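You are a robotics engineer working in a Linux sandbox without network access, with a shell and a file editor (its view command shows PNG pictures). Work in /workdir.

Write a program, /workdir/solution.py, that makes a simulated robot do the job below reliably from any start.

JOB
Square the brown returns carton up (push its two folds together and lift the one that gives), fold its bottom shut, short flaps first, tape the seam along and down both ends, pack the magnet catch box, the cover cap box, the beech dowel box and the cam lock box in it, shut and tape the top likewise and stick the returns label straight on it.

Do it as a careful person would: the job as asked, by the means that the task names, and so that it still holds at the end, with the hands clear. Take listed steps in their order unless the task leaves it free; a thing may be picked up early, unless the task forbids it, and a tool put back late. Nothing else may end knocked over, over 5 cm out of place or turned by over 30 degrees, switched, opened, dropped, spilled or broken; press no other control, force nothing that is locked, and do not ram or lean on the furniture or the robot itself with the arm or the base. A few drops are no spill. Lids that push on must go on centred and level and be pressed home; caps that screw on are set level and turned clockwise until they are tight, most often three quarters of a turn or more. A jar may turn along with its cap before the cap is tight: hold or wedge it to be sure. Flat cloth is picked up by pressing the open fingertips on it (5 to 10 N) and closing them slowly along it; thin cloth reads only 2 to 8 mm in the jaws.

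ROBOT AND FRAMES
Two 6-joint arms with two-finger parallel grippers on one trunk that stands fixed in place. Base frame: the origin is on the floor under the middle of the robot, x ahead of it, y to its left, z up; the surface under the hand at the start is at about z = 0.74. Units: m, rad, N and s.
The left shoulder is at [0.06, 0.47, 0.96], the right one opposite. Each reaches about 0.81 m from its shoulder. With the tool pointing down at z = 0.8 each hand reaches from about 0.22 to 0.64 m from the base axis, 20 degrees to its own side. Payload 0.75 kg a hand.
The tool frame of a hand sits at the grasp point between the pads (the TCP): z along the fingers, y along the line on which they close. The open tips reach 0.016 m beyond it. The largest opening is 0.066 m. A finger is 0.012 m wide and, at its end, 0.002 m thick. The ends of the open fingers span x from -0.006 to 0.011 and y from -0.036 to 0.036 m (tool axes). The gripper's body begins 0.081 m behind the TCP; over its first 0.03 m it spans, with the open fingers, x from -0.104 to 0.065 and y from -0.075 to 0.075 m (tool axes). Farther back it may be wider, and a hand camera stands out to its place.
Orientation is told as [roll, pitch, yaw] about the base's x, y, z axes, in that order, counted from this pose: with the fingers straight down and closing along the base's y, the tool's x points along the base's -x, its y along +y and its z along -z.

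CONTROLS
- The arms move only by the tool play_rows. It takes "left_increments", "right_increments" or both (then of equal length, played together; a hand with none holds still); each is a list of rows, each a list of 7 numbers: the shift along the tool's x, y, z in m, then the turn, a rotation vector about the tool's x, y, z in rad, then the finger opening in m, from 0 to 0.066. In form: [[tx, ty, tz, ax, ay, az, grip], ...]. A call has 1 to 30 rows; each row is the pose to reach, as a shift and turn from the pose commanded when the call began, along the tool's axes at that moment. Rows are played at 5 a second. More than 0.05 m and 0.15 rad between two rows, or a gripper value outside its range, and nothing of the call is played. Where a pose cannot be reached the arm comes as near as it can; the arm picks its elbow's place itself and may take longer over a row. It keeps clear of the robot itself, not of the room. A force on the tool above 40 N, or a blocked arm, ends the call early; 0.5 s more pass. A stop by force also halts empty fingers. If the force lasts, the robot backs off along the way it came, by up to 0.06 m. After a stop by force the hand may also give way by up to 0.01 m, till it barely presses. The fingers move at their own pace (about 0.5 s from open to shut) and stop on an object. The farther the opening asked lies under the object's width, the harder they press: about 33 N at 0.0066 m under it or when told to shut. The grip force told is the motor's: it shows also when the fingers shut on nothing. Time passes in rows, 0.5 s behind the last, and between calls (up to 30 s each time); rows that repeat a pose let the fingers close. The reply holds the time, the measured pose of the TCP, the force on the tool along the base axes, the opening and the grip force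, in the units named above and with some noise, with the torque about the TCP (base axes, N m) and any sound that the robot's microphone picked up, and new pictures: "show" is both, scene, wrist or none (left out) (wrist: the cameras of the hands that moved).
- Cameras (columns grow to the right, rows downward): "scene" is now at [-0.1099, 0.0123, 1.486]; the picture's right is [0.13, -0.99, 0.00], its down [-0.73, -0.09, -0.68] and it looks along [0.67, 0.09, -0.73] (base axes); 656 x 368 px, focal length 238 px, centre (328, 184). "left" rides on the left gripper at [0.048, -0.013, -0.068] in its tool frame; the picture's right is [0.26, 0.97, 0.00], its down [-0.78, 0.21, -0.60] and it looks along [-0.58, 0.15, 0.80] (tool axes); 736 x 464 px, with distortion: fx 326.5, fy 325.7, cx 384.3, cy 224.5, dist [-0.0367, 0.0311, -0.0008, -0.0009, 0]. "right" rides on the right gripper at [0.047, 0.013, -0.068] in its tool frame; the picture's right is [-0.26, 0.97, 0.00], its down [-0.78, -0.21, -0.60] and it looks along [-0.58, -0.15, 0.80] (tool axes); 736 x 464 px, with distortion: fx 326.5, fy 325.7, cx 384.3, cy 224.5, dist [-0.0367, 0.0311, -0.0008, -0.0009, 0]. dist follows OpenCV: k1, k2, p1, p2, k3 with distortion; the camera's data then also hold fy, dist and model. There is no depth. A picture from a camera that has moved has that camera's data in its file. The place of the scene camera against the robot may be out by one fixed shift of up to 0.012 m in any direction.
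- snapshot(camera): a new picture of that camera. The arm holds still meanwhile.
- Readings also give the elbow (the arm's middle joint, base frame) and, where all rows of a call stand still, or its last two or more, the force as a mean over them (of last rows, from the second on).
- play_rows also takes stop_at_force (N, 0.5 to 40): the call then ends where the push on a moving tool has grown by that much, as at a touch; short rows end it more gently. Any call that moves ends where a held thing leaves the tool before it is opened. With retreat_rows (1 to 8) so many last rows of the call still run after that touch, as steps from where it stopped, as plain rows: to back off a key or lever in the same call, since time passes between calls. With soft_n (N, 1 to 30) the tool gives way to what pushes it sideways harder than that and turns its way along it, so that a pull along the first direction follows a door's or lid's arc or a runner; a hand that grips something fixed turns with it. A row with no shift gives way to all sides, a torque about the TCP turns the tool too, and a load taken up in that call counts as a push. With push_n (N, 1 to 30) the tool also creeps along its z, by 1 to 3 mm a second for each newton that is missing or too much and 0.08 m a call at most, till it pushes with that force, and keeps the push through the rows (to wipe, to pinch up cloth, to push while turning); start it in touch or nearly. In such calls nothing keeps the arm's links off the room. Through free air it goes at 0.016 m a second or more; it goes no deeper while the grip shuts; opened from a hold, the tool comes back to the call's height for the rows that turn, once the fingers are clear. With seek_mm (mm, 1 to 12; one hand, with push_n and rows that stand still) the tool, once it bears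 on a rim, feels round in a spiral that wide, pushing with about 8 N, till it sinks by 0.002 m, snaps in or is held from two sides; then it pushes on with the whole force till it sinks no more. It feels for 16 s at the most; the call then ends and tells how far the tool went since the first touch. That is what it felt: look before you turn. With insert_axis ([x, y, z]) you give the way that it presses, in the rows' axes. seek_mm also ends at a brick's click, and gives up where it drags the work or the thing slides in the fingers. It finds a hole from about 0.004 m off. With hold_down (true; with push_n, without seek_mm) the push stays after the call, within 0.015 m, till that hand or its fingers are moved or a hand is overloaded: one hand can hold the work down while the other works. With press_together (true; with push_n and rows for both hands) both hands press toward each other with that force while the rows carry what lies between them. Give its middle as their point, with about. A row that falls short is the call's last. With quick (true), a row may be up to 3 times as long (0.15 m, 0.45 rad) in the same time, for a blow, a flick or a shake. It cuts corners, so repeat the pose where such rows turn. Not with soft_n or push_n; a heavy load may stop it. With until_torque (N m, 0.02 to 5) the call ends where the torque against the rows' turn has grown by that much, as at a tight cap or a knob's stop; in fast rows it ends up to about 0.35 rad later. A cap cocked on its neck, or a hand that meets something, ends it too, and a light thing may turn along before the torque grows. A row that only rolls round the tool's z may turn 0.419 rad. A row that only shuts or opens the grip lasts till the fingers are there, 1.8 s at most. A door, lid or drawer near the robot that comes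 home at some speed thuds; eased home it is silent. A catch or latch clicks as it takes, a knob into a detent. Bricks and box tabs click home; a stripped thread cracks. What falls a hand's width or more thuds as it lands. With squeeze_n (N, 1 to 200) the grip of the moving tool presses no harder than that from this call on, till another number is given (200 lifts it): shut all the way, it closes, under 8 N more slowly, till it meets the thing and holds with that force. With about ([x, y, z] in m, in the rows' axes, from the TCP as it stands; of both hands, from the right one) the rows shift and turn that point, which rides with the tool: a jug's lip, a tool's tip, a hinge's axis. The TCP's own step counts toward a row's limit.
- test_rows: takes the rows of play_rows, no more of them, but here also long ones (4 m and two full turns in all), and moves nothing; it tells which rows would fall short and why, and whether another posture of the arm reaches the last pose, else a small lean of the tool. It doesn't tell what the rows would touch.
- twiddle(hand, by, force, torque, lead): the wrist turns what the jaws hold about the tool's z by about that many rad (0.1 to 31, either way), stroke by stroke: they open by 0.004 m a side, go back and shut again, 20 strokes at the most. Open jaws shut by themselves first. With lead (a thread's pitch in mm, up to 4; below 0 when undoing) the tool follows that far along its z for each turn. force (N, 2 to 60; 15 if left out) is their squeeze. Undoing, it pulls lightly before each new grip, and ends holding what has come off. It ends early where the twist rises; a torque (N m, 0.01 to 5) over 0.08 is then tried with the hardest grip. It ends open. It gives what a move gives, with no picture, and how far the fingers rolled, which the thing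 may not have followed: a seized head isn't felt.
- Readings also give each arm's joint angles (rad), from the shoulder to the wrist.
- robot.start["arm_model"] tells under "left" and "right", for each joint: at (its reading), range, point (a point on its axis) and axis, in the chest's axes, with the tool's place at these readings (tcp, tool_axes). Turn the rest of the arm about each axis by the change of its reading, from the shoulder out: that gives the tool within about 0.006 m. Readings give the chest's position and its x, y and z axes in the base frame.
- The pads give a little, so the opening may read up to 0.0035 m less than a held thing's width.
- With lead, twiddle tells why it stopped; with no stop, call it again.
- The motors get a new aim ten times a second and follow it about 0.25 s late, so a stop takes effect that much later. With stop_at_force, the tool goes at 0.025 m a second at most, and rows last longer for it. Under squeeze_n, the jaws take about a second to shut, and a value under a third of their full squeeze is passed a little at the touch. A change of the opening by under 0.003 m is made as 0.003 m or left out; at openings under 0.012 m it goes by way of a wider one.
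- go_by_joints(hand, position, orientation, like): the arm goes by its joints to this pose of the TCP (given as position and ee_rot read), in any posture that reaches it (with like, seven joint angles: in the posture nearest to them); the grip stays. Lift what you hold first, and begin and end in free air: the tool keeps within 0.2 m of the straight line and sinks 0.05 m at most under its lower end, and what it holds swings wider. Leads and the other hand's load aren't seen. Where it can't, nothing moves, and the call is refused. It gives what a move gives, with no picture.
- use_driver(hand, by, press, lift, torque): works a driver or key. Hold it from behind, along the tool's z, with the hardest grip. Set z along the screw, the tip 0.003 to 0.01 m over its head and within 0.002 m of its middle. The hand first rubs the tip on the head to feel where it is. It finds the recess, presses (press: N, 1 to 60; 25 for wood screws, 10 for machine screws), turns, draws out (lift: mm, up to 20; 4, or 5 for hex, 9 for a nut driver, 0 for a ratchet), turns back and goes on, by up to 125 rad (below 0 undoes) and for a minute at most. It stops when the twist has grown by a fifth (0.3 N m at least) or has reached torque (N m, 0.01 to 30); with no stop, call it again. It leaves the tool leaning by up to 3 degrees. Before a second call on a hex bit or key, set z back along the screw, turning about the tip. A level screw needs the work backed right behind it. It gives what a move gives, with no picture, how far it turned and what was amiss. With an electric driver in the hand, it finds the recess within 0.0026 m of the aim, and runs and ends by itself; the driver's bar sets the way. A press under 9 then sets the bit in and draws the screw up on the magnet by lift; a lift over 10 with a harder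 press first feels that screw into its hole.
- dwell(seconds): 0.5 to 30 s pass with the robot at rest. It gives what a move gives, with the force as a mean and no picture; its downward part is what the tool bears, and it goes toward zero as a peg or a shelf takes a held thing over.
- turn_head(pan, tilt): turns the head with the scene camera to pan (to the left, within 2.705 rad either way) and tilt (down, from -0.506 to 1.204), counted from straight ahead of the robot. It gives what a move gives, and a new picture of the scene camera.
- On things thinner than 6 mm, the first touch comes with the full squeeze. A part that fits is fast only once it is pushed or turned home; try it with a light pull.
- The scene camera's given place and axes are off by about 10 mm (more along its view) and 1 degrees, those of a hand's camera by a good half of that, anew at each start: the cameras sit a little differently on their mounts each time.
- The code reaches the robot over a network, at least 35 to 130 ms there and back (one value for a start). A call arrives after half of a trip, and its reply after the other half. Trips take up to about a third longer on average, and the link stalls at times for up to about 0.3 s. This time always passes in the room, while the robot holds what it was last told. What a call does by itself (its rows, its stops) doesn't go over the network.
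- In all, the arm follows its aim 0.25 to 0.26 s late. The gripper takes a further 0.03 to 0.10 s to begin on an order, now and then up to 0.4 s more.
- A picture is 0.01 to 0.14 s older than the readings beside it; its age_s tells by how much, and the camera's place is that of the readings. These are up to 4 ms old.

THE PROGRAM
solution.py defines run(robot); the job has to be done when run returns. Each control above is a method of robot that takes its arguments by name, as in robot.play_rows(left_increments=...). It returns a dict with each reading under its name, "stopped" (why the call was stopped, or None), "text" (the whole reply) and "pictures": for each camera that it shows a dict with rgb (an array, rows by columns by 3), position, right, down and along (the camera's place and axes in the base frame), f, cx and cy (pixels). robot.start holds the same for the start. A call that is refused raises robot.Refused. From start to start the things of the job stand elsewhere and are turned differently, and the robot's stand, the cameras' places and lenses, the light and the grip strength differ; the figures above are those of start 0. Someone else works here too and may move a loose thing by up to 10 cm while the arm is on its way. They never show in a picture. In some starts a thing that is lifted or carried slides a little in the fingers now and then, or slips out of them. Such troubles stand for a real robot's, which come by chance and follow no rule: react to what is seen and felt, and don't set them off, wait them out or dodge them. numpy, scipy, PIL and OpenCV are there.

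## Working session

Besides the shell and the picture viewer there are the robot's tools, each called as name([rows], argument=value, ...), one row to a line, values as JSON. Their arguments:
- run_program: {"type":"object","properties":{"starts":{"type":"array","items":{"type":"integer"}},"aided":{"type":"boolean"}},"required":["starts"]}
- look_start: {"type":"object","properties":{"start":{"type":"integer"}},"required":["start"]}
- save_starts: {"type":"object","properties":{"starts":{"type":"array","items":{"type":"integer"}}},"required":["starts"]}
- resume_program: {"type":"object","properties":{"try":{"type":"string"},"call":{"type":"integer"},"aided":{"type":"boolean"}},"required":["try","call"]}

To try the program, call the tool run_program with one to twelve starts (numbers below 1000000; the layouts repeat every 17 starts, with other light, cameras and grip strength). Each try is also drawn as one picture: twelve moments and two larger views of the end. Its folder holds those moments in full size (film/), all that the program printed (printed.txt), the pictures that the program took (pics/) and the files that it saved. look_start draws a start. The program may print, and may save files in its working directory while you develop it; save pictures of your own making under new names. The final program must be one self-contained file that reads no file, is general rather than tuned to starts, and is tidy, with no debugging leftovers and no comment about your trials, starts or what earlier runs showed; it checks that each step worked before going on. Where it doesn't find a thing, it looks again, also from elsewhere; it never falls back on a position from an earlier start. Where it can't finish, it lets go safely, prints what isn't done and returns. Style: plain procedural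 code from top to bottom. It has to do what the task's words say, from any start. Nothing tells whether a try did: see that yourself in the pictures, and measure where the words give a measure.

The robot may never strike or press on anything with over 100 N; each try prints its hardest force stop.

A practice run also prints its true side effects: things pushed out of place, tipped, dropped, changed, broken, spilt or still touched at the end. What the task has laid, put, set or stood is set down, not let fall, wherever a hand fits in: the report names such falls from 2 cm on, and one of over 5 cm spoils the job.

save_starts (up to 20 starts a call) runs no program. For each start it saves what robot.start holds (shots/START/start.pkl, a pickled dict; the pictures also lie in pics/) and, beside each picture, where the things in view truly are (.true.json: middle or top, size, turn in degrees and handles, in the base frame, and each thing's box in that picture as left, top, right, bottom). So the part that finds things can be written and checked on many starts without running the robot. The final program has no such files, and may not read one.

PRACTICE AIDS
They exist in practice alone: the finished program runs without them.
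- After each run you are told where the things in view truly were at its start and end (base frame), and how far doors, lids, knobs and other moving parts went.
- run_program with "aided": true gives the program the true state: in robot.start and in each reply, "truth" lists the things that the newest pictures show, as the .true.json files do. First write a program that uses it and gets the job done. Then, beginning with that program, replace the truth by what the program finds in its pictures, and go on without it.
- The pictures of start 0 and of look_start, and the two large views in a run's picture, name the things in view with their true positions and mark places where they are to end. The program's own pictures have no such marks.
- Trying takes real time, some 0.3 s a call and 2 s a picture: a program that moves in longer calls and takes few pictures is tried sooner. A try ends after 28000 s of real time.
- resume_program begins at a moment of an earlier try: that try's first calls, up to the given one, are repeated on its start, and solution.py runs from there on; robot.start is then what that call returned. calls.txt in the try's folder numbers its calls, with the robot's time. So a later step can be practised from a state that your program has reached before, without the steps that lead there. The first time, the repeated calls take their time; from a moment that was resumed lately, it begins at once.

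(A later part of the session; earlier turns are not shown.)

run_program(starts=[120,121,123,124,125,127,128,131,132,133,134,135], aided=true)

```text
start 120: the program ran to its end; ended at 1701 s after 877 calls; force stops 0; side effects: none; picture: runs/088_start120/film.png
truly, at the start (base frame, m): brown returns carton middle [0.459, 0.054, 0.742], turned -82.0 degrees; magnet catch box middle [0.353, 0.4, 0.767], turned -98.0 degrees; brown returns carton inside top [0.415, 0.048, 0.818], turned -82.0 degrees; cover cap box middle [0.338, 0.297, 0.767], turned -98.0 degrees; beech dowel box middle [0.448, 0.386, 0.767], turned -98.0 degrees; cam lock box middle [0.433, 0.283, 0.767], turned -98.0 degrees; returns label middle [0.517, -0.276, 0.815], turned -77.0 degrees; brown returns carton back bottom flap middle [0.391, -0.107, 0.751], turned to 0.0 degrees (shut 90.0, open 0.0); brown returns carton front bottom flap middle [0.371, 0.042, 0.742], turned to 0.0 degrees (shut 90.0, open 0.0); brown returns carton left bottom flap middle [0.37, 0.072, 0.748], turned to 0.0 degrees (shut 90.0, open 0.0); brown returns carton back wall middle [0.479, -0.095, 0.751], turned to 178.0 degrees (shut 90.0, open 0.0); brown returns carton left wall middle [0.455, 0.084, 0.748], turned to 2.0 degrees (shut 90.0, open 0.0); returns board middle [0.393, 0.341, 0.744], turned -98.0 degrees; brown returns carton back top flap middle [0.567, -0.083, 0.751], turned to 0.0 degrees (shut 90.0, open 0.0); brown returns carton front top flap middle [0.547, 0.066, 0.742], turned to 0.0 degrees (shut 90.0, open 0.0); brown returns carton left top flap middle [0.539, 0.095, 0.748], turned to 0.0 degrees (shut 90.0, open 0.0)
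truly, at the end (base frame, m): brown returns carton middle [0.423, 0.059, 0.792], turned -38.0 degrees; returns label middle [0.36, -0.022, 0.845], turned 52.0 degrees; red tape gun middle [0.438, -0.448, 0.769], turned -8.0 degrees; returns board middle [0.393, 0.341, 0.744], turned -98.0 degrees; label feeder middle [0.542, -0.27, 0.777], turned -77.0 degrees
truly, parts that move: brown returns carton back bottom flap turns from 90 (shut) to 0 (open) degrees: 0 at the start, -2.2 to 90.4 on the way, 90 at the end; brown returns carton front bottom flap turns from 90 (shut) to 0 (open) degrees: 0 at the start, -2.8 to 90.4 on the way, 90 at the end; brown returns carton left bottom flap turns from 90 (shut) to 0 (open) degrees: 0 at the start, 0 to 154.4 on the way, 89.7 at the end; brown returns carton back wall turns from 90 (shut) to 0 (open) degrees: 178 at the start, 45 to 178 on the way, 92.3 at the end; brown returns carton left wall turns from 90 (shut) to 0 (open) degrees: 2 at the start, 2 to 135 on the way, 87.7 at the end; brown returns carton back top flap turns from 90 (shut) to 0 (open) degrees: 0 at the start, -68.5 to 90.4 on the way, 90.4 at the end; brown returns carton front top flap turns from 90 (shut) to 0 (open) degrees: 0 at the start, -67.3 to 90.4 on the way, 90.3 at the end; brown returns carton left top flap turns from 90 (shut) to 0 (open) degrees: 0 at the start, 0 to 154.9 on the way, 92.2 at the end

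start 121: the program ran to its end; ended at 275 s after 153 calls; force stops 4, the hardest at 45 N; side effects: none; picture: runs/088_start121/film.png
truly, at the start (base frame, m): brown returns carton middle [0.43, -0.004, 0.742], turned -88.0 degrees; magnet catch box middle [0.354, 0.286, 0.767], turned -71.0 degrees; brown returns carton inside top [0.385, -0.005, 0.818], turned -88.0 degrees; cover cap box middle [0.388, 0.188, 0.767], turned -71.0 degrees; beech dowel box middle [0.444, 0.318, 0.767], turned -71.0 degrees; cam lock box middle [0.478, 0.22, 0.767], turned -71.0 degrees; returns label middle [0.551, -0.317, 0.815], turned -78.0 degrees; brown returns carton front bottom flap middle [0.341, -0.007, 0.742], turned to 0.0 degrees (shut 90.0, open 0.0); brown returns carton left bottom flap middle [0.344, 0.024, 0.748], turned to 0.0 degrees (shut 90.0, open 0.0); brown returns carton back bottom flap middle [0.346, -0.156, 0.751], turned to 0.0 degrees (shut 90.0, open 0.0); brown returns carton left wall middle [0.429, 0.026, 0.748], turned to 2.0 degrees (shut 90.0, open 0.0); brown returns carton back wall middle [0.434, -0.153, 0.751], turned to 178.0 degrees (shut 90.0, open 0.0); brown returns carton left top flap middle [0.514, 0.029, 0.748], turned to 0.0 degrees (shut 90.0, open 0.0); brown returns carton front top flap middle [0.518, -0.001, 0.742], turned to 0.0 degrees (shut 90.0, open 0.0); brown returns carton back top flap middle [0.523, -0.151, 0.751], turned to 0.0 degrees (shut 90.0, open 0.0); returns board middle [0.416, 0.253, 0.744], turned -71.0 degrees
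truly, at the end (base frame, m): brown returns carton middle [0.43, -0.006, 0.742], turned -88.0 degrees; magnet catch box middle [0.354, 0.286, 0.767], turned -71.0 degrees; brown returns carton inside top [0.385, -0.007, 0.819], turned -88.0 degrees; cover cap box middle [0.388, 0.188, 0.767], turned -71.0 degrees; beech dowel box middle [0.444, 0.318, 0.767], turned -71.0 degrees; cam lock box middle [0.478, 0.22, 0.767], turned -71.0 degrees; returns label middle [0.551, -0.318, 0.815], turned -78.0 degrees; returns board middle [0.416, 0.253, 0.744], turned -71.0 degrees; brown returns carton right bottom flap middle [0.35, -0.189, 0.744], turned to -0.0 degrees (shut 90.0, open 0.0); brown returns carton back bottom flap middle [0.346, -0.159, 0.751], turned to 0.0 degrees (shut 90.0, open 0.0); brown returns carton right wall middle [0.435, -0.186, 0.744], turned to 2.0 degrees (shut 90.0, open 0.0); label feeder middle [0.577, -0.312, 0.777], turned -78.0 degrees
truly, parts that move: brown returns carton front bottom flap turns from 90 (shut) to 0 (open) degrees: 0 at the start, 0 to 0 on the way, -0 at the end; brown returns carton left bottom flap turns from 90 (shut) to 0 (open) degrees: 0 at the start, 0 to 0.4 on the way, 0.4 at the end; brown returns carton back bottom flap turns from 90 (shut) to 0 (open) degrees: 0 at the start, 0 to 0 on the way, 0 at the end; brown returns carton left wall turns from 90 (shut) to 0 (open) degrees: 2 at the start, 2 to 2 on the way, 2 at the end; brown returns carton back wall turns from 90 (shut) to 0 (open) degrees: 178 at the start, 178 to 178 on the way, 178 at the end; brown returns carton left top flap turns from 90 (shut) to 0 (open) degrees: 0 at the start, 0 to 0 on the way, 0 at the end; brown returns carton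 front top flap turns from 90 (shut) to 0 (open) degrees: 0 at the start, 0 to 0 on the way, 0 at the end; brown returns carton back top flap turns from 90 (shut) to 0 (open) degrees: 0 at the start, 0 to 0 on the way, 0 at the end
FAILED <run_path>.Trouble: stopped in row 4 (left hand): the force on the tool passed its limit at 42 N (the readings are from after the stop); the commanded pose is now the measured one

start 123: the program ran to its end; ended at 279 s after 152 calls; force stops 4, the hardest at 44 N; side effects: none; picture: runs/088_start123/film.png
truly, at the start (base frame, m): brown returns carton middle [0.455, -0.047, 0.742], turned -91.0 degrees; magnet catch box middle [0.429, 0.153, 0.767], turned 26.0 degrees; brown returns carton inside top [0.41, -0.046, 0.818], turned -91.0 degrees; cover cap box middle [0.523, 0.198, 0.767], turned 26.0 degrees; beech dowel box middle [0.387, 0.239, 0.767], turned 26.0 degrees; cam lock box middle [0.481, 0.285, 0.767], turned 26.0 degrees; returns label middle [0.532, -0.366, 0.815], turned -99.0 degrees; returns board middle [0.455, 0.219, 0.744], turned 26.0 degrees; brown returns carton back bottom flap middle [0.364, -0.196, 0.751], turned to 0.0 degrees (shut 90.0, open 0.0); brown returns carton front bottom flap middle [0.366, -0.046, 0.742], turned to 0.0 degrees (shut 90.0, open 0.0); brown returns carton left bottom flap middle [0.37, -0.016, 0.748], turned to 0.0 degrees (shut 90.0, open 0.0); brown returns carton back wall middle [0.453, -0.197, 0.751], turned to 178.0 degrees (shut 90.0, open 0.0); brown returns carton left wall middle [0.455, -0.017, 0.748], turned to 2.0 degrees (shut 90.0, open 0.0); brown returns carton back top flap middle [0.542, -0.198, 0.751], turned to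 0.0 degrees (shut 90.0, open 0.0); brown returns carton left top flap middle [0.54, -0.018, 0.748], turned to 0.0 degrees (shut 90.0, open 0.0); brown returns carton front top flap middle [0.544, -0.048, 0.742], turned to 0.0 degrees (shut 90.0, open 0.0)
truly, at the end (base frame, m): brown returns carton middle [0.451, -0.05, 0.742], turned -92.0 degrees; magnet catch box middle [0.429, 0.153, 0.767], turned 26.0 degrees; brown returns carton inside top [0.407, -0.048, 0.819], turned -92.0 degrees; cover cap box middle [0.523, 0.198, 0.767], turned 26.0 degrees; beech dowel box middle [0.387, 0.239, 0.767], turned 26.0 degrees; cam lock box middle [0.481, 0.285, 0.767], turned 26.0 degrees; returns label middle [0.533, -0.367, 0.815], turned -99.0 degrees; brown returns carton right bottom flap middle [0.361, -0.227, 0.744], turned to -0.0 degrees (shut 90.0, open 0.0); brown returns carton back bottom flap middle [0.358, -0.196, 0.751], turned to 0.0 degrees (shut 90.0, open 0.0); red tape gun middle [0.484, -0.529, 0.769], turned 2.0 degrees; brown returns carton right wall middle [0.446, -0.23, 0.744], turned to 2.0 degrees (shut 90.0, open 0.0); label feeder middle [0.558, -0.371, 0.777], turned -99.0 degrees; returns board middle [0.455, 0.219, 0.744], turned 26.0 degrees; brown returns carton back wall middle [0.447, -0.199, 0.751], turned to 178.0 degrees (shut 90.0, open 0.0)
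truly, parts that move: brown returns carton back bottom flap turns from 90 (shut) to 0 (open) degrees: 0 at the start, 0 to 0 on the way, 0 at the end; brown returns carton front bottom flap turns from 90 (shut) to 0 (open) degrees: 0 at the start, 0 to 0 on the way, -0 at the end; brown returns carton left bottom flap turns from 90 (shut) to 0 (open) degrees: 0 at the start, 0 to 0.4 on the way, 0.4 at the end; brown returns carton back wall turns from 90 (shut) to 0 (open) degrees: 178 at the start, 178 to 178 on the way, 178 at the end; brown returns carton left wall turns from 90 (shut) to 0 (open) degrees: 2 at the start, 2 to 2 on the way, 2 at the end; brown returns carton back top flap turns from 90 (shut) to 0 (open) degrees: 0 at the start, 0 to 0 on the way, 0 at the end; brown returns carton left top flap turns from 90 (shut) to 0 (open) degrees: 0 at the start, 0 to 0 on the way, 0 at the end; brown returns carton front top flap turns from 90 (shut) to 0 (open) degrees: 0 at the start, 0 to 0 on the way, 0 at the end
FAILED <run_path>.Trouble: stopped in row 4 (left hand): the force on the tool passed its limit at 40 N (the readings are from after the stop); the commanded pose is now the measured one

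start 124: the program ran to its end; ended at 1661 s after 938 calls; force stops 4, the hardest at 40 N; side effects: none; picture: runs/088_start124/film.png
truly, at the start (base frame, m): magnet catch box middle [0.408, 0.401, 0.767], turned 179.0 degrees; brown returns carton inside top [0.325, -0.035, 0.818], turned -63.0 degrees; cover cap box middle [0.304, 0.403, 0.767], turned 179.0 degrees; beech dowel box middle [0.406, 0.305, 0.767], turned 179.0 degrees; cam lock box middle [0.302, 0.307, 0.767], turned 179.0 degrees; returns label middle [0.501, -0.325, 0.815], turned -75.0 degrees; returns board middle [0.355, 0.354, 0.744], turned 179.0 degrees; brown returns carton left wall middle [0.351, 0.012, 0.748], turned to 2.0 degrees (shut 90.0, open 0.0); brown returns carton left bottom flap middle [0.275, -0.027, 0.748], turned to 0.0 degrees (shut 90.0, open 0.0); brown returns carton front bottom flap middle [0.285, -0.055, 0.742], turned to 0.0 degrees (shut 90.0, open 0.0); brown returns carton back wall middle [0.433, -0.148, 0.751], turned to 178.0 degrees (shut 90.0, open 0.0); brown returns carton back bottom flap middle [0.354, -0.189, 0.751], turned to 0.0 degrees (shut 90.0, open 0.0); brown returns carton left top flap middle [0.426, 0.051, 0.748], turned to 0.0 degrees (shut 90.0, open 0.0); brown returns carton front top flap middle [0.443, 0.026, 0.742], turned to 0.0 degrees (shut 90.0, open 0.0); brown returns carton back top flap middle [0.512, -0.108, 0.751], turned to 0.0 degrees (shut 90.0, open 0.0); pink polishing cloth middle [0.678, 0.458, 0.756], its own corners [[0.552, 0.421, 0.742], [0.648, 0.475, 0.741], [0.77, 0.567, 0.741], [0.734, 0.392, 0.741]], 24% lying open
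truly, at the end (base frame, m): brown returns carton middle [0.435, 0.016, 0.792], turned -41.0 degrees; returns label middle [0.352, -0.07, 0.845], turned 52.0 degrees; returns board middle [0.355, 0.354, 0.744], turned 179.0 degrees; red tape gun middle [0.467, -0.494, 0.769], turned 0.0 degrees; label feeder middle [0.527, -0.318, 0.777], turned -74.0 degrees; brown returns carton back top flap middle [0.361, -0.073, 0.843], turned to 90.4 degrees (shut 90.0, open 0.0); brown returns carton back wall middle [0.336, -0.101, 0.792], turned to 91.6 degrees (shut 90.0, open 0.0)
truly, parts that move: brown returns carton left wall turns from 90 (shut) to 0 (open) degrees: 2 at the start, 2 to 135 on the way, 88.4 at the end; brown returns carton left bottom flap turns from 90 (shut) to 0 (open) degrees: 0 at the start, 0 to 154.4 on the way, 89.7 at the end; brown returns carton front bottom flap turns from 90 (shut) to 0 (open) degrees: 0 at the start, -2.9 to 90.4 on the way, 90.2 at the end; brown returns carton back wall turns from 90 (shut) to 0 (open) degrees: 178 at the start, 45 to 178 on the way, 91.6 at the end; brown returns carton back bottom flap turns from 90 (shut) to 0 (open) degrees: 0 at the start, -2.5 to 90.5 on the way, 90.2 at the end; brown returns carton left top flap turns from 90 (shut) to 0 (open) degrees: 0 at the start, -0.8 to 155.2 on the way, 93.2 at the end; brown returns carton front top flap turns from 90 (shut) to 0 (open) degrees: 0 at the start, -68.4 to 90.5 on the way, 90.4 at the end; brown returns carton back top flap turns from 90 (shut) to 0 (open) degrees: 0 at the start, -69.7 to 90.6 on the way, 90.4 at the end

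start 125: the program ran to its end; ended at 1424 s after 789 calls; force stops 0; side effects: none; picture: runs/088_start125/film.png
truly, at the start (base frame, m): magnet catch box middle [0.489, 0.278, 0.767], turned -87.0 degrees; brown returns carton inside top [0.366, -0.06, 0.818], turned -62.0 degrees; cover cap box middle [0.495, 0.174, 0.767], turned -87.0 degrees; beech dowel box middle [0.585, 0.283, 0.767], turned -87.0 degrees; cam lock box middle [0.591, 0.179, 0.767], turned -87.0 degrees; returns label middle [0.61, -0.362, 0.815], turned -82.0 degrees; brown returns carton left bottom flap middle [0.316, -0.053, 0.748], turned to 0.0 degrees (shut 90.0, open 0.0); brown returns carton front bottom flap middle [0.327, -0.081, 0.742], turned to 0.0 degrees (shut 90.0, open 0.0); returns board middle [0.54, 0.229, 0.744], turned -87.0 degrees; brown returns carton left wall middle [0.391, -0.013, 0.748], turned to 2.0 degrees (shut 90.0, open 0.0); brown returns carton back bottom flap middle [0.398, -0.213, 0.751], turned to 0.0 degrees (shut 90.0, open 0.0); brown returns carton back wall middle [0.476, -0.171, 0.751], turned to 178.0 degrees (shut 90.0, open 0.0); brown returns carton left top flap middle [0.466, 0.027, 0.748], turned to 0.0 degrees (shut 90.0, open 0.0); brown returns carton front top flap middle [0.484, 0.003, 0.742], turned to 0.0 degrees (shut 90.0, open 0.0); brown returns carton back top flap middle [0.554, -0.129, 0.751], turned to 0.0 degrees (shut 90.0, open 0.0); pink polishing cloth middle [0.728, 0.407, 0.756], its own corners [[0.602, 0.371, 0.742], [0.698, 0.424, 0.741], [0.82, 0.517, 0.741], [0.784, 0.342, 0.741]], 24% lying open
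truly, at the end (base frame, m): brown returns carton middle [0.434, 0.006, 0.792], turned -45.0 degrees; returns label middle [0.36, -0.068, 0.845], turned 44.0 degrees; brown returns carton back top flap middle [0.356, -0.08, 0.843], turned to 90.3 degrees (shut 90.0, open 0.0); brown returns carton back wall middle [0.329, -0.107, 0.792], turned to 92.1 degrees (shut 90.0, open 0.0); brown returns carton right top flap middle [0.43, -0.1, 0.837], turned to 92.6 degrees (shut 90.0, open 0.0); red tape gun middle [0.523, -0.555, 0.769], turned 9.0 degrees
truly, parts that move: brown returns carton left bottom flap turns from 90 (shut) to 0 (open) degrees: 0 at the start, 0 to 154.6 on the way, 89.7 at the end; brown returns carton front bottom flap turns from 90 (shut) to 0 (open) degrees: 0 at the start, -4.8 to 90.4 on the way, 90 at the end; brown returns carton left wall turns from 90 (shut) to 0 (open) degrees: 2 at the start, 2 to 135 on the way, 87.9 at the end; brown returns carton back bottom flap turns from 90 (shut) to 0 (open) degrees: 0 at the start, -3.8 to 90.5 on the way, 90 at the end; brown returns carton back wall turns from 90 (shut) to 0 (open) degrees: 178 at the start, 45 to 178 on the way, 92.1 at the end; brown returns carton left top flap turns from 90 (shut) to 0 (open) degrees: 0 at the start, -1.2 to 155.1 on the way, 92.2 at the end; brown returns carton front top flap turns from 90 (shut) to 0 (open) degrees: 0 at the start, -68.7 to 90.4 on the way, 90.4 at the end; brown returns carton back top flap turns from 90 (shut) to 0 (open) degrees: 0 at the start, -70.2 to 90.4 on the way, 90.3 at the end

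start 127: the program ran to its end; ended at 237 s after 111 calls; force stops 0; side effects: none; picture: runs/088_start127/film.png
truly, at the start (base frame, m): brown returns carton middle [0.401, -0.129, 0.742], turned -96.0 degrees; magnet catch box middle [0.298, 0.171, 0.767], turned -44.0 degrees; brown returns carton inside top [0.357, -0.125, 0.818], turned -96.0 degrees; cover cap box middle [0.374, 0.099, 0.767], turned -44.0 degrees; beech dowel box middle [0.365, 0.241, 0.767], turned -44.0 degrees; cam lock box middle [0.44, 0.169, 0.767], turned -44.0 degrees; returns label middle [0.526, -0.411, 0.815], turned -103.0 degrees; returns board middle [0.369, 0.17, 0.744], turned -44.0 degrees; brown returns carton back wall middle [0.386, -0.278, 0.751], turned to 178.0 degrees (shut 90.0, open 0.0); brown returns carton back bottom flap middle [0.298, -0.27, 0.751], turned to 0.0 degrees (shut 90.0, open 0.0); brown returns carton left wall middle [0.404, -0.099, 0.748], turned to 2.0 degrees (shut 90.0, open 0.0); brown returns carton front bottom flap middle [0.313, -0.12, 0.742], turned to 0.0 degrees (shut 90.0, open 0.0); brown returns carton left bottom flap middle [0.319, -0.091, 0.748], turned to 0.0 degrees (shut 90.0, open 0.0); brown returns carton back top flap middle [0.475, -0.287, 0.751], turned to 0.0 degrees (shut 90.0, open 0.0); brown returns carton front top flap middle [0.489, -0.138, 0.742], turned to 0.0 degrees (shut 90.0, open 0.0); brown returns carton left top flap middle [0.488, -0.108, 0.748], turned to 0.0 degrees (shut 90.0, open 0.0)
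truly, at the end (base frame, m): brown returns carton middle [0.401, -0.129, 0.742], turned -96.0 degrees; magnet catch box middle [0.298, 0.171, 0.767], turned -44.0 degrees; brown returns carton inside top [0.357, -0.125, 0.818], turned -96.0 degrees; cover cap box middle [0.374, 0.099, 0.767], turned -44.0 degrees; beech dowel box middle [0.365, 0.241, 0.767], turned -44.0 degrees; cam lock box middle [0.44, 0.169, 0.767], turned -44.0 degrees; returns label middle [0.526, -0.411, 0.815], turned -103.0 degrees; brown returns carton back bottom flap middle [0.298, -0.27, 0.751], turned to 0.0 degrees (shut 90.0, open 0.0); brown returns carton right wall middle [0.383, -0.309, 0.744], turned to 2.0 degrees (shut 90.0, open 0.0); brown returns carton back wall middle [0.386, -0.278, 0.751], turned to 178.0 degrees (shut 90.0, open 0.0); red tape gun middle [0.415, -0.599, 0.769], turned 5.0 degrees; brown returns carton right top flap middle [0.468, -0.317, 0.744], turned to -0.0 degrees (shut 90.0, open 0.0); brown returns carton back top flap middle [0.475, -0.287, 0.751], turned to 0.0 degrees (shut 90.0, open 0.0); label feeder middle [0.552, -0.416, 0.777], turned -103.0 degrees; returns board middle [0.369, 0.17, 0.744], turned -44.0 degrees
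truly, parts that move: brown returns carton back wall turns from 90 (shut) to 0 (open) degrees: 178 at the start, 178 to 178 on the way, 178 at the end; brown returns carton back bottom flap turns from 90 (shut) to 0 (open) degrees: 0 at the start, 0 to 0 on the way, 0 at the end; brown returns carton left wall turns from 90 (shut) to 0 (open) degrees: 2 at the start, 2 to 2 on the way, 2 at the end; brown returns carton front bottom flap turns from 90 (shut) to 0 (open) degrees: 0 at the start, 0 to 0 on the way, 0 at the end; brown returns carton left bottom flap turns from 90 (shut) to 0 (open) degrees: 0 at the start, 0 to 0 on the way, 0 at the end; brown returns carton back top flap turns from 90 (shut) to 0 (open) degrees: 0 at the start, 0 to 0 on the way, 0 at the end; brown returns carton front top flap turns from 90 (shut) to 0 (open) degrees: 0 at the start, 0 to 0 on the way, 0 at the end; brown returns carton left top flap turns from 90 (shut) to 0 (open) degrees: 0 at the start, 0 to 0 on the way, 0 at the end
FAILED <run_path>.Lost: the board has been moved

start 128: the program ran to its end; ended at 253 s after 115 calls; force stops 0; side effects: none; picture: runs/088_start128/film.png
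truly, at the start (base frame, m): magnet catch box middle [0.472, 0.162, 0.767], turned 90.0 degrees; brown returns carton inside top [0.426, -0.038, 0.818], turned -105.0 degrees; cover cap box middle [0.473, 0.266, 0.767], turned 90.0 degrees; beech dowel box middle [0.376, 0.163, 0.767], turned 90.0 degrees; cam lock box middle [0.377, 0.267, 0.767], turned 90.0 degrees; returns label middle [0.606, -0.375, 0.815], turned -96.0 degrees; returns board middle [0.424, 0.214, 0.744], turned 90.0 degrees; brown returns carton back bottom flap middle [0.344, -0.171, 0.751], turned to 0.0 degrees (shut 90.0, open 0.0); brown returns carton back wall middle [0.429, -0.194, 0.751], turned to 178.0 degrees (shut 90.0, open 0.0); brown returns carton front bottom flap middle [0.384, -0.026, 0.742], turned to 0.0 degrees (shut 90.0, open 0.0); brown returns carton left bottom flap middle [0.395, 0.002, 0.748], turned to 0.0 degrees (shut 90.0, open 0.0); brown returns carton left wall middle [0.477, -0.021, 0.748], turned to 2.0 degrees (shut 90.0, open 0.0); brown returns carton back top flap middle [0.515, -0.218, 0.751], turned to 0.0 degrees (shut 90.0, open 0.0); brown returns carton front top flap middle [0.555, -0.073, 0.742], turned to 0.0 degrees (shut 90.0, open 0.0); brown returns carton left top flap middle [0.559, -0.043, 0.748], turned to 0.0 degrees (shut 90.0, open 0.0)
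truly, at the end (base frame, m): brown returns carton middle [0.469, -0.05, 0.742], turned -105.0 degrees; magnet catch box middle [0.472, 0.162, 0.767], turned 90.0 degrees; brown returns carton inside top [0.426, -0.038, 0.818], turned -105.0 degrees; cover cap box middle [0.473, 0.266, 0.767], turned 90.0 degrees; beech dowel box middle [0.376, 0.163, 0.767], turned 90.0 degrees; cam lock box middle [0.377, 0.267, 0.767], turned 90.0 degrees; returns label middle [0.606, -0.375, 0.815], turned -96.0 degrees; brown returns carton right bottom flap middle [0.339, -0.201, 0.744], turned to -0.0 degrees (shut 90.0, open 0.0); brown returns carton right wall middle [0.421, -0.224, 0.744], turned to 2.0 degrees (shut 90.0, open 0.0); brown returns carton back bottom flap middle [0.344, -0.171, 0.751], turned to 0.0 degrees (shut 90.0, open 0.0); red tape gun middle [0.504, -0.535, 0.769], turned 3.0 degrees; returns board middle [0.424, 0.214, 0.744], turned 90.0 degrees; brown returns carton back wall middle [0.429, -0.194, 0.751], turned to 178.0 degrees (shut 90.0, open 0.0); brown returns carton right top flap middle [0.503, -0.246, 0.744], turned to -0.0 degrees (shut 90.0, open 0.0)
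truly, parts that move: brown returns carton back bottom flap turns from 90 (shut) to 0 (open) degrees: 0 at the start, 0 to 0 on the way, 0 at the end; brown returns carton back wall turns from 90 (shut) to 0 (open) degrees: 178 at the start, 178 to 178 on the way, 178 at the end; brown returns carton front bottom flap turns from 90 (shut) to 0 (open) degrees: 0 at the start, 0 to 0 on the way, 0 at the end; brown returns carton left bottom flap turns from 90 (shut) to 0 (open) degrees: 0 at the start, 0 to 0 on the way, 0 at the end; brown returns carton left wall turns from 90 (shut) to 0 (open) degrees: 2 at the start, 2 to 2 on the way, 2 at the end; brown returns carton back top flap turns from 90 (shut) to 0 (open) degrees: 0 at the start, 0 to 0 on the way, 0 at the end; brown returns carton front top flap turns from 90 (shut) to 0 (open) degrees: 0 at the start, 0 to 0 on the way, 0 at the end; brown returns carton left top flap turns from 90 (shut) to 0 (open) degrees: 0 at the start, 0 to 0 on the way, 0 at the end
FAILED <run_path>.Lost: the board has been moved

start 131: the program ran to its end; ended at 1651 s after 831 calls; force stops 0; side effects: none; picture: runs/088_start131/film.png
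truly, at the start (base frame, m): brown returns carton middle [0.435, 0.002, 0.742], turned -98.0 degrees; magnet catch box middle [0.451, 0.276, 0.767], turned 118.0 degrees; brown returns carton inside top [0.391, 0.008, 0.818], turned -98.0 degrees; cover cap box middle [0.402, 0.368, 0.767], turned 118.0 degrees; beech dowel box middle [0.366, 0.231, 0.767], turned 118.0 degrees; cam lock box middle [0.317, 0.322, 0.767], turned 118.0 degrees; returns label middle [0.484, -0.359, 0.815], turned -89.0 degrees; brown returns carton back bottom flap middle [0.327, -0.135, 0.751], turned to 0.0 degrees (shut 90.0, open 0.0); brown returns carton front bottom flap middle [0.347, 0.014, 0.742], turned to 0.0 degrees (shut 90.0, open 0.0); brown returns carton back wall middle [0.415, -0.147, 0.751], turned to 178.0 degrees (shut 90.0, open 0.0); brown returns carton left bottom flap middle [0.355, 0.043, 0.748], turned to 0.0 degrees (shut 90.0, open 0.0); brown returns carton left wall middle [0.439, 0.032, 0.748], turned to 2.0 degrees (shut 90.0, open 0.0); brown returns carton back top flap middle [0.503, -0.158, 0.751], turned to 0.0 degrees (shut 90.0, open 0.0); brown returns carton front top flap middle [0.523, -0.01, 0.742], turned to 0.0 degrees (shut 90.0, open 0.0); brown returns carton left top flap middle [0.523, 0.02, 0.748], turned to 0.0 degrees (shut 90.0, open 0.0); returns board middle [0.384, 0.299, 0.744], turned 118.0 degrees
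truly, at the end (base frame, m): brown returns carton middle [0.439, 0.002, 0.792], turned -45.0 degrees; returns label middle [0.365, -0.071, 0.845], turned 45.0 degrees; returns board middle [0.382, 0.306, 0.744], turned 116.0 degrees; red tape gun middle [0.447, -0.547, 0.769], turned -10.0 degrees; label feeder middle [0.51, -0.358, 0.777], turned -89.0 degrees; brown returns carton back top flap middle [0.36, -0.082, 0.843], turned to 90.4 degrees (shut 90.0, open 0.0); brown returns carton back wall middle [0.333, -0.109, 0.792], turned to 91.4 degrees (shut 90.0, open 0.0); brown returns carton right top flap middle [0.434, -0.102, 0.837], turned to 93.2 degrees (shut 90.0, open 0.0)
truly, parts that move: brown returns carton back bottom flap turns from 90 (shut) to 0 (open) degrees: 0 at the start, -4 to 90.5 on the way, 90 at the end; brown returns carton front bottom flap turns from 90 (shut) to 0 (open) degrees: 0 at the start, -3.9 to 90.4 on the way, 90 at the end; brown returns carton back wall turns from 90 (shut) to 0 (open) degrees: 178 at the start, 45 to 178 on the way, 91.4 at the end; brown returns carton left bottom flap turns from 90 (shut) to 0 (open) degrees: 0 at the start, 0 to 154.5 on the way, 89.7 at the end; brown returns carton left wall turns from 90 (shut) to 0 (open) degrees: 2 at the start, 2 to 135 on the way, 88.6 at the end; brown returns carton back top flap turns from 90 (shut) to 0 (open) degrees: 0 at the start, -67.6 to 90.6 on the way, 90.4 at the end; brown returns carton front top flap turns from 90 (shut) to 0 (open) degrees: 0 at the start, -65.7 to 90.5 on the way, 90.4 at the end; brown returns carton left top flap turns from 90 (shut) to 0 (open) degrees: 0 at the start, 0 to 154.4 on the way, 92.5 at the end

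start 132: the program ran to its end; ended at 1414 s after 780 calls; force stops 0; side effects: none; picture: runs/088_start132/film.png
truly, at the start (base frame, m): brown returns carton middle [0.429, -0.068, 0.742], turned -83.0 degrees; magnet catch box middle [0.475, 0.247, 0.767], turned -180.0 degrees; brown returns carton inside top [0.385, -0.073, 0.818], turned -83.0 degrees; cover cap box middle [0.371, 0.246, 0.767], turned -180.0 degrees; beech dowel box middle [0.475, 0.151, 0.767], turned -180.0 degrees; cam lock box middle [0.371, 0.15, 0.767], turned -180.0 degrees; returns label middle [0.573, -0.428, 0.815], turned -80.0 degrees; brown returns carton back bottom flap middle [0.358, -0.227, 0.751], turned to 0.0 degrees (shut 90.0, open 0.0); brown returns carton back wall middle [0.447, -0.217, 0.751], turned to 178.0 degrees (shut 90.0, open 0.0); brown returns carton front bottom flap middle [0.341, -0.078, 0.742], turned to 0.0 degrees (shut 90.0, open 0.0); brown returns carton left bottom flap middle [0.341, -0.048, 0.748], turned to 0.0 degrees (shut 90.0, open 0.0); brown returns carton left wall middle [0.426, -0.038, 0.748], turned to 2.0 degrees (shut 90.0, open 0.0); brown returns carton back top flap middle [0.535, -0.206, 0.751], turned to 0.0 degrees (shut 90.0, open 0.0); brown returns carton front top flap middle [0.518, -0.057, 0.742], turned to 0.0 degrees (shut 90.0, open 0.0); brown returns carton left top flap middle [0.51, -0.028, 0.748], turned to 0.0 degrees (shut 90.0, open 0.0); returns board middle [0.423, 0.198, 0.744], turned -180.0 degrees
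truly, at the end (base frame, m): brown returns carton middle [0.425, 0.007, 0.792], turned -43.0 degrees; returns label middle [0.353, -0.069, 0.845], turned 47.0 degrees; red tape gun middle [0.421, -0.582, 0.769], turned 4.0 degrees; brown returns carton back top flap middle [0.349, -0.08, 0.843], turned to 90.4 degrees (shut 90.0, open 0.0); brown returns carton back wall middle [0.323, -0.108, 0.792], turned to 91.9 degrees (shut 90.0, open 0.0); returns board middle [0.423, 0.198, 0.744], turned -180.0 degrees; brown returns carton right top flap middle [0.423, -0.098, 0.837], turned to 93.2 degrees (shut 90.0, open 0.0); label feeder middle [0.598, -0.423, 0.777], turned -80.0 degrees
truly, parts that move: brown returns carton back bottom flap turns from 90 (shut) to 0 (open) degrees: 0 at the start, -4.2 to 90.5 on the way, 90 at the end; brown returns carton back wall turns from 90 (shut) to 0 (open) degrees: 178 at the start, 45 to 178 on the way, 91.9 at the end; brown returns carton front bottom flap turns from 90 (shut) to 0 (open) degrees: 0 at the start, -4 to 90.4 on the way, 90 at the end; brown returns carton left bottom flap turns from 90 (shut) to 0 (open) degrees: 0 at the start, 0 to 154.6 on the way, 89.7 at the end; brown returns carton left wall turns from 90 (shut) to 0 (open) degrees: 2 at the start, 2 to 135 on the way, 88.1 at the end; brown returns carton back top flap turns from 90 (shut) to 0 (open) degrees: 0 at the start, -72.9 to 90.5 on the way, 90.4 at the end; brown returns carton front top flap turns from 90 (shut) to 0 (open) degrees: 0 at the start, -65.7 to 90.4 on the way, 90.3 at the end; brown returns carton left top flap turns from 90 (shut) to 0 (open) degrees: 0 at the start, -3.1 to 155.2 on the way, 92.4 at the end

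start 133: the program ran to its end; ended at 2208 s after 1183 calls; force stops 0; side effects: none; picture: runs/088_start133/film.png
truly, at the start (base frame, m): brown returns carton middle [0.439, -0.075, 0.742], turned -109.0 degrees; magnet catch box middle [0.431, 0.14, 0.767], turned -4.0 degrees; brown returns carton inside top [0.397, -0.06, 0.818], turned -109.0 degrees; cover cap box middle [0.535, 0.132, 0.767], turned -4.0 degrees; beech dowel box middle [0.439, 0.236, 0.767], turned -4.0 degrees; cam lock box middle [0.543, 0.228, 0.767], turned -4.0 degrees; returns label middle [0.558, -0.411, 0.815], turned -84.0 degrees; returns board middle [0.487, 0.184, 0.744], turned -4.0 degrees; brown returns carton left bottom flap middle [0.369, -0.018, 0.748], turned to 0.0 degrees (shut 90.0, open 0.0); brown returns carton back bottom flap middle [0.306, -0.186, 0.751], turned to 0.0 degrees (shut 90.0, open 0.0); brown returns carton front bottom flap middle [0.356, -0.045, 0.742], turned to 0.0 degrees (shut 90.0, open 0.0); brown returns carton left wall middle [0.45, -0.046, 0.748], turned to 2.0 degrees (shut 90.0, open 0.0); brown returns carton back wall middle [0.39, -0.216, 0.751], turned to 178.0 degrees (shut 90.0, open 0.0); brown returns carton left top flap middle [0.53, -0.074, 0.748], turned to 0.0 degrees (shut 90.0, open 0.0); brown returns carton back top flap middle [0.473, -0.246, 0.751], turned to 0.0 degrees (shut 90.0, open 0.0); brown returns carton front top flap middle [0.523, -0.104, 0.742], turned to 0.0 degrees (shut 90.0, open 0.0)
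truly, at the end (base frame, m): brown returns carton middle [0.432, 0.004, 0.792], turned -44.0 degrees; returns label middle [0.359, -0.072, 0.845], turned 46.0 degrees; red tape gun middle [0.45, -0.614, 0.769], turned -5.0 degrees; brown returns carton back top flap middle [0.357, -0.083, 0.843], turned to 90.4 degrees (shut 90.0, open 0.0); brown returns carton back wall middle [0.33, -0.111, 0.792], turned to 92.4 degrees (shut 90.0, open 0.0); brown returns carton right top flap middle [0.43, -0.102, 0.838], turned to 92.4 degrees (shut 90.0, open 0.0); label feeder middle [0.584, -0.409, 0.777], turned -84.0 degrees
truly, parts that move: brown returns carton left bottom flap turns from 90 (shut) to 0 (open) degrees: 0 at the start, 0 to 154.3 on the way, 89.7 at the end; brown returns carton back bottom flap turns from 90 (shut) to 0 (open) degrees: 0 at the start, -3.7 to 90.5 on the way, 90 at the end; brown returns carton front bottom flap turns from 90 (shut) to 0 (open) degrees: 0 at the start, -3.5 to 90.4 on the way, 90 at the end; brown returns carton left wall turns from 90 (shut) to 0 (open) degrees: 2 at the start, 2 to 135 on the way, 87.6 at the end; brown returns carton back wall turns from 90 (shut) to 0 (open) degrees: 178 at the start, 45 to 178 on the way, 92.4 at the end; brown returns carton left top flap turns from 90 (shut) to 0 (open) degrees: 0 at the start, 0 to 153.5 on the way, 91.3 at the end; brown returns carton back top flap turns from 90 (shut) to 0 (open) degrees: 0 at the start, -69.8 to 90.4 on the way, 90.4 at the end; brown returns carton front top flap turns from 90 (shut) to 0 (open) degrees: 0 at the start, -65.6 to 90.4 on the way, 90.3 at the end

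start 134: the program ran to its end; ended at 1878 s after 946 calls; force stops 0; side effects: none; picture: runs/088_start134/film.png
truly, at the start (base frame, m): brown returns carton middle [0.41, 0.105, 0.742], turned -90.0 degrees; magnet catch box middle [0.467, 0.423, 0.767], turned 164.0 degrees; brown returns carton inside top [0.365, 0.105, 0.818], turned -90.0 degrees; cover cap box middle [0.367, 0.451, 0.767], turned 164.0 degrees; beech dowel box middle [0.441, 0.331, 0.767], turned 164.0 degrees; cam lock box middle [0.341, 0.359, 0.767], turned 164.0 degrees; returns label middle [0.514, -0.235, 0.815], turned -90.0 degrees; brown returns carton back bottom flap middle [0.321, -0.045, 0.751], turned to 0.0 degrees (shut 90.0, open 0.0); brown returns carton front bottom flap middle [0.321, 0.105, 0.742], turned to 0.0 degrees (shut 90.0, open 0.0); brown returns carton back wall middle [0.41, -0.045, 0.751], turned to 178.0 degrees (shut 90.0, open 0.0); brown returns carton left bottom flap middle [0.325, 0.135, 0.748], turned to 0.0 degrees (shut 90.0, open 0.0); returns board middle [0.404, 0.391, 0.744], turned 164.0 degrees; brown returns carton left wall middle [0.41, 0.135, 0.748], turned to 2.0 degrees (shut 90.0, open 0.0); brown returns carton back top flap middle [0.499, -0.045, 0.751], turned to 0.0 degrees (shut 90.0, open 0.0); brown returns carton front top flap middle [0.499, 0.105, 0.742], turned to 0.0 degrees (shut 90.0, open 0.0); brown returns carton left top flap middle [0.495, 0.135, 0.748], turned to 0.0 degrees (shut 90.0, open 0.0)
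truly, at the end (base frame, m): brown returns carton middle [0.399, 0.079, 0.792], turned -32.0 degrees; returns label middle [0.341, -0.009, 0.845], turned 59.0 degrees; returns board middle [0.404, 0.391, 0.744], turned 164.0 degrees; red tape gun middle [0.447, -0.371, 0.769], turned 1.0 degrees; brown returns carton left top flap middle [0.303, 0.049, 0.838], turned to 92.3 degrees (shut 90.0, open 0.0); label feeder middle [0.54, -0.235, 0.777], turned -90.0 degrees
truly, parts that move: brown returns carton back bottom flap turns from 90 (shut) to 0 (open) degrees: 0 at the start, -2.7 to 90.4 on the way, 90 at the end; brown returns carton front bottom flap turns from 90 (shut) to 0 (open) degrees: 0 at the start, -2.5 to 90.4 on the way, 90.2 at the end; brown returns carton back wall turns from 90 (shut) to 0 (open) degrees: 178 at the start, 45 to 178 on the way, 92.1 at the end; brown returns carton left bottom flap turns from 90 (shut) to 0 (open) degrees: 0 at the start, 0 to 154.7 on the way, 89.7 at the end; brown returns carton left wall turns from 90 (shut) to 0 (open) degrees: 2 at the start, 2 to 135 on the way, 87.9 at the end; brown returns carton back top flap turns from 90 (shut) to 0 (open) degrees: 0 at the start, -68.6 to 90.4 on the way, 90.4 at the end; brown returns carton front top flap turns from 90 (shut) to 0 (open) degrees: 0 at the start, -65.8 to 90.4 on the way, 90.3 at the end; brown returns carton left top flap turns from 90 (shut) to 0 (open) degrees: 0 at the start, -1.2 to 155.4 on the way, 92.3 at the end

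start 135: the program ran to its end; ended at 2004 s after 1057 calls; force stops 1, the hardest at 40 N; side effects: none; picture: runs/088_start135/film.png
truly, at the start (base frame, m): brown returns carton middle [0.422, -0.034, 0.742], turned -89.0 degrees; magnet catch box middle [0.469, 0.326, 0.767], turned -174.0 degrees; brown returns carton inside top [0.377, -0.035, 0.818], turned -89.0 degrees; cover cap box middle [0.365, 0.315, 0.767], turned -174.0 degrees; beech dowel box middle [0.479, 0.23, 0.767], turned -174.0 degrees; cam lock box middle [0.375, 0.219, 0.767], turned -174.0 degrees; returns label middle [0.56, -0.361, 0.815], turned -80.0 degrees; brown returns carton front bottom flap middle [0.333, -0.036, 0.742], turned to 0.0 degrees (shut 90.0, open 0.0); brown returns carton left bottom flap middle [0.336, -0.006, 0.748], turned to 0.0 degrees (shut 90.0, open 0.0); brown returns carton back bottom flap middle [0.336, -0.186, 0.751], turned to 0.0 degrees (shut 90.0, open 0.0); brown returns carton left wall middle [0.421, -0.004, 0.748], turned to 2.0 degrees (shut 90.0, open 0.0); brown returns carton back wall middle [0.424, -0.184, 0.751], turned to 178.0 degrees (shut 90.0, open 0.0); brown returns carton left top flap middle [0.506, -0.002, 0.748], turned to 0.0 degrees (shut 90.0, open 0.0); brown returns carton front top flap middle [0.51, -0.033, 0.742], turned to 0.0 degrees (shut 90.0, open 0.0); brown returns carton back top flap middle [0.513, -0.182, 0.751], turned to 0.0 degrees (shut 90.0, open 0.0); returns board middle [0.422, 0.272, 0.744], turned -174.0 degrees
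truly, at the end (base frame, m): brown returns carton middle [0.424, -0.001, 0.792], turned -54.0 degrees; magnet catch box middle [0.408, -0.044, 0.764], turned -142.0 degrees; brown returns carton inside top [0.363, -0.046, 0.748], turned -54.0 degrees; cover cap box middle [0.376, -0.004, 0.765], turned -142.0 degrees; beech dowel box middle [0.346, -0.088, 0.764], turned 36.0 degrees; returns label middle [0.56, -0.361, 0.815], turned -80.0 degrees; red tape gun middle [0.447, -0.546, 0.769], turned -13.0 degrees; returns board middle [0.422, 0.272, 0.744], turned -174.0 degrees; brown returns carton back top flap middle [0.328, -0.078, 0.866], turned to 52.7 degrees (shut 90.0, open 0.0); brown returns carton right top flap middle [0.404, -0.104, 0.836], turned to 94.2 degrees (shut 90.0, open 0.0); brown returns carton back wall middle [0.304, -0.096, 0.792], turned to 91.9 degrees (shut 90.0, open 0.0); brown returns carton right wall middle [0.427, -0.134, 0.792], turned to 88.1 degrees (shut 90.0, open 0.0); label feeder middle [0.585, -0.357, 0.777], turned -80.0 degrees
truly, parts that move: brown returns carton front bottom flap turns from 90 (shut) to 0 (open) degrees: 0 at the start, -2.5 to 90.4 on the way, 90 at the end; brown returns carton left bottom flap turns from 90 (shut) to 0 (open) degrees: 0 at the start, 0 to 154.4 on the way, 89.7 at the end; brown returns carton back bottom flap turns from 90 (shut) to 0 (open) degrees: 0 at the start, -2.5 to 90.5 on the way, 90 at the end; brown returns carton left wall turns from 90 (shut) to 0 (open) degrees: 2 at the start, 2 to 135 on the way, 88.1 at the end; brown returns carton back wall turns from 90 (shut) to 0 (open) degrees: 178 at the start, 45 to 178 on the way, 91.9 at the end; brown returns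 carton left top flap turns from 90 (shut) to 0 (open) degrees: 0 at the start, 0 to 136.7 on the way, 88.5 at the end; brown returns carton front top flap turns from 90 (shut) to 0 (open) degrees: 0 at the start, -66.4 to 90.4 on the way, 53.2 at the end; brown returns carton back top flap turns from 90 (shut) to 0 (open) degrees: 0 at the start, -72.8 to 90.5 on the way, 52.7 at the end
FAILED <run_path>.Trouble: the tape gun cannot be brought to the seam
```

```bash
cd /workdir; dev/sm 088 130; grep -A12 "shove left" runs/088_start121/log.txt | head -14 | cut -c1-170;  grep -A12 "shove left" runs/088_start123/log.txt | head -14 | cut -c1-170; for s in 127 128; do grep -B2 -A5 "shove left" runs/088_start$s/log.txt | head -8 | cut -c1-150; done; grep "board shoved" runs/088*/log.txt
```

```text
## 088_start120: end call 877 t=1701 real 2494
## 088_start121: square_up call 73 t=156 real 191
 square_up: TROUBLE stopped in row 3 (left hand): the force on the tool passed its limit at 40 N
 square_up: TROUBLE stopped in row 4 (left hand): the force on the tool passed its limit at 44 N
 square_up: TROUBLE stopped in row 3 (left hand): the force on the tool passed its limit at 45 N
 square_up: TROUBLE stopped in row 4 (left hand): the force on the tool passed its limit at 42 N
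 square_up:FAILED <run_path>.Trouble: stopped in row 4 (left hand): the force on the tool passed its limit at 42 N
## 088_start123: square_up call 75 t=158 real 194
 square_up: TROUBLE stopped in row 4 (left hand): the force on the tool passed its limit at 40 N
 square_up: TROUBLE stopped in row 4 (left hand): the force on the tool passed its limit at 44 N
 square_up: TROUBLE stopped in row 4 (left hand): the force on the tool passed its limit at 42 N
 square_up: TROUBLE stopped in row 4 (left hand): the force on the tool passed its limit at 40 N
 square_up:FAILED <run_path>.Trouble: stopped in row 4 (left hand): the force on the tool passed its limit at 40 N
## 088_start124: end call 938 t=1661 real 2454
 square_up: TROUBLE stopped in row 10 (left hand): the force on the tool passed its limit at 40 N
 square_up: TROUBLE stopped in row 5 (left hand): the force on the tool passed its limit at 40 N
 square_up: TROUBLE stopped in row 6 (left hand): the force on the tool passed its limit at 40 N
 fold_shut2: TROUBLE stopped in row 2 (right hand): the force on the tool passed its limit at 40 N
## 088_start125: end call 789 t=1424 real 2145
 pack_boxes: LOST a thing is no longer where it was seen
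## 088_start127: make_room call 71 t=132 real 145
 make_room: TROUBLE the board has been moved
 make_room: TROUBLE the board has been moved
 make_room: TROUBLE the board has been moved
 make_room: TROUBLE the board has been moved
 make_room:FAILED <run_path>.Lost: the board has been moved ['line 2744, in persist', 'line 2590, in make_room', 'line 2540, in pl
## 088_start128: make_room call 75 t=156 real 192
 make_room: TROUBLE the board has been moved
 make_room: TROUBLE the board has been moved
 make_room: TROUBLE the board has been moved
 make_room: TROUBLE the board has been moved
 make_room:FAILED <run_path>.Lost: the board has been moved ['line 2744, in persist', 'line 2590, in make_room', 'line 2540, in pl
## 088_start131: end call 831 t=1650 real 2531
 tidy_gun: TROUBLE stopped in row 21 (right hand): the held thing left the tool; the commanded pose is now the measured one
## 088_start132: end call 780 t=1414 real 2130
 turn_upside_down: TROUBLE the carton has not turned over
## 088_start133: end call 1183 t=2208 real 3498
 tape_shut: TROUBLE the tape gun cannot be brought to the seam
 tape_shut: TROUBLE the tape gun cannot be brought to the seam
## 088_start134: end call 946 t=1878 real 2805
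 open_top: TROUBLE a pose is out of reach
 fold_shut2: TROUBLE a pose is out of reach
 fold_shut2: TROUBLE a pose is out of reach
 tape_shut2: TROUBLE the tape does not stick to the carton
 stick_label: TROUBLE the right arm cannot reach [ 0.413 -0.055 0.862]
## 088_start135: tape_shut2 call 652 t=1233 real 1755
 tape_shut: TROUBLE a pose is out of reach
 tape_shut: LOST a thing is no longer where it was seen
 fold_shut2: TROUBLE stopped in row 2 (right hand): the force on the tool passed its limit at 40 N
 tape_shut2: TROUBLE the tape does not stick to the carton
 tape_shut2: TROUBLE the tape does not stick to the carton
 tape_shut2: TROUBLE the tape does not stick to the carton
 tape_shut2: TROUBLE the tape gun cannot be brought to the seam
 tape_shut2:FAILED <run_path>.Trouble: the tape gun cannot be brought to the seam ['line 2856, in dev_run', 'line 2744, in persist
    board 0.89 [0.386 0.168] 45 [0.369, 0.17, 0.744] -44.0
   PLACE pack the carton -inf aside [49 49] 0.12
   shove left board 0.51
    73 l p[0.299 0.080 0.819] e[-0.1 -0.8 2.3] r[-0.1 -0.1 -0.0] f[-4 8 2] w66.0 q[1.1 0.6 1.5 -0.2 1.1 1.9]
  v032s_make_room t=145 K[0.394 -0.204 0.746] x[0.10 1.00 0.00] z[1.00 -0.10 0.00] phi=2.0 
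    board 0.85 [0.370 0.184] 45 [0.369, 0.17, 0.744] -44.0
   TROUBLE the board has been moved
    75 l p[0.299 0.079 0.819] e[-0.0 -0.8 0.2] r[-0.2 0.0 0.0] f[1 -2 -1] w66.0 q[1.1 0.6 1.5 -0.2 1.1 1.9]
    board 0.91 [0.430 0.216] -90 [0.424, 0.214, 0.744] 90.0
   PLACE pack the carton 0.13 aside [0 70] 0.50
   shove left board 0.65
    77 l p[0.430 0.093 0.818] e[0.1 0.4 0.5] r[0.0 -0.0 0.1] f[-9 12 0] w66.1 q[0.9 0.9 0.9 -0.2 1.5 2.5]
  v033s_make_room t=164 K[0.449 -0.122 0.746] x[0.27 0.96 0.00] z[0.96 -0.27 0.00] phi=2.0 
    board 0.91 [0.438 0.228] 0 [0.424, 0.214, 0.744] 90.0
   TROUBLE the board has been moved
    79 l p[0.430 0.092 0.818] e[-0.0 -0.5 0.8] r[-0.1 0.0 0.1] f[-6 6 -2] w66.1 q[0.9 0.9 0.9 -0.2 1.5 2.5]
runs/088_start131/log.txt:   board shoved [-32 62] [-24 60]
runs/088_start131/log.txt:   board shoved [29 -57] [24 -52]
runs/088_start133/log.txt:   board shoved [4 70] [0 64]
runs/088_start133/log.txt:   board shoved [-0 -64] [0 -48]
```

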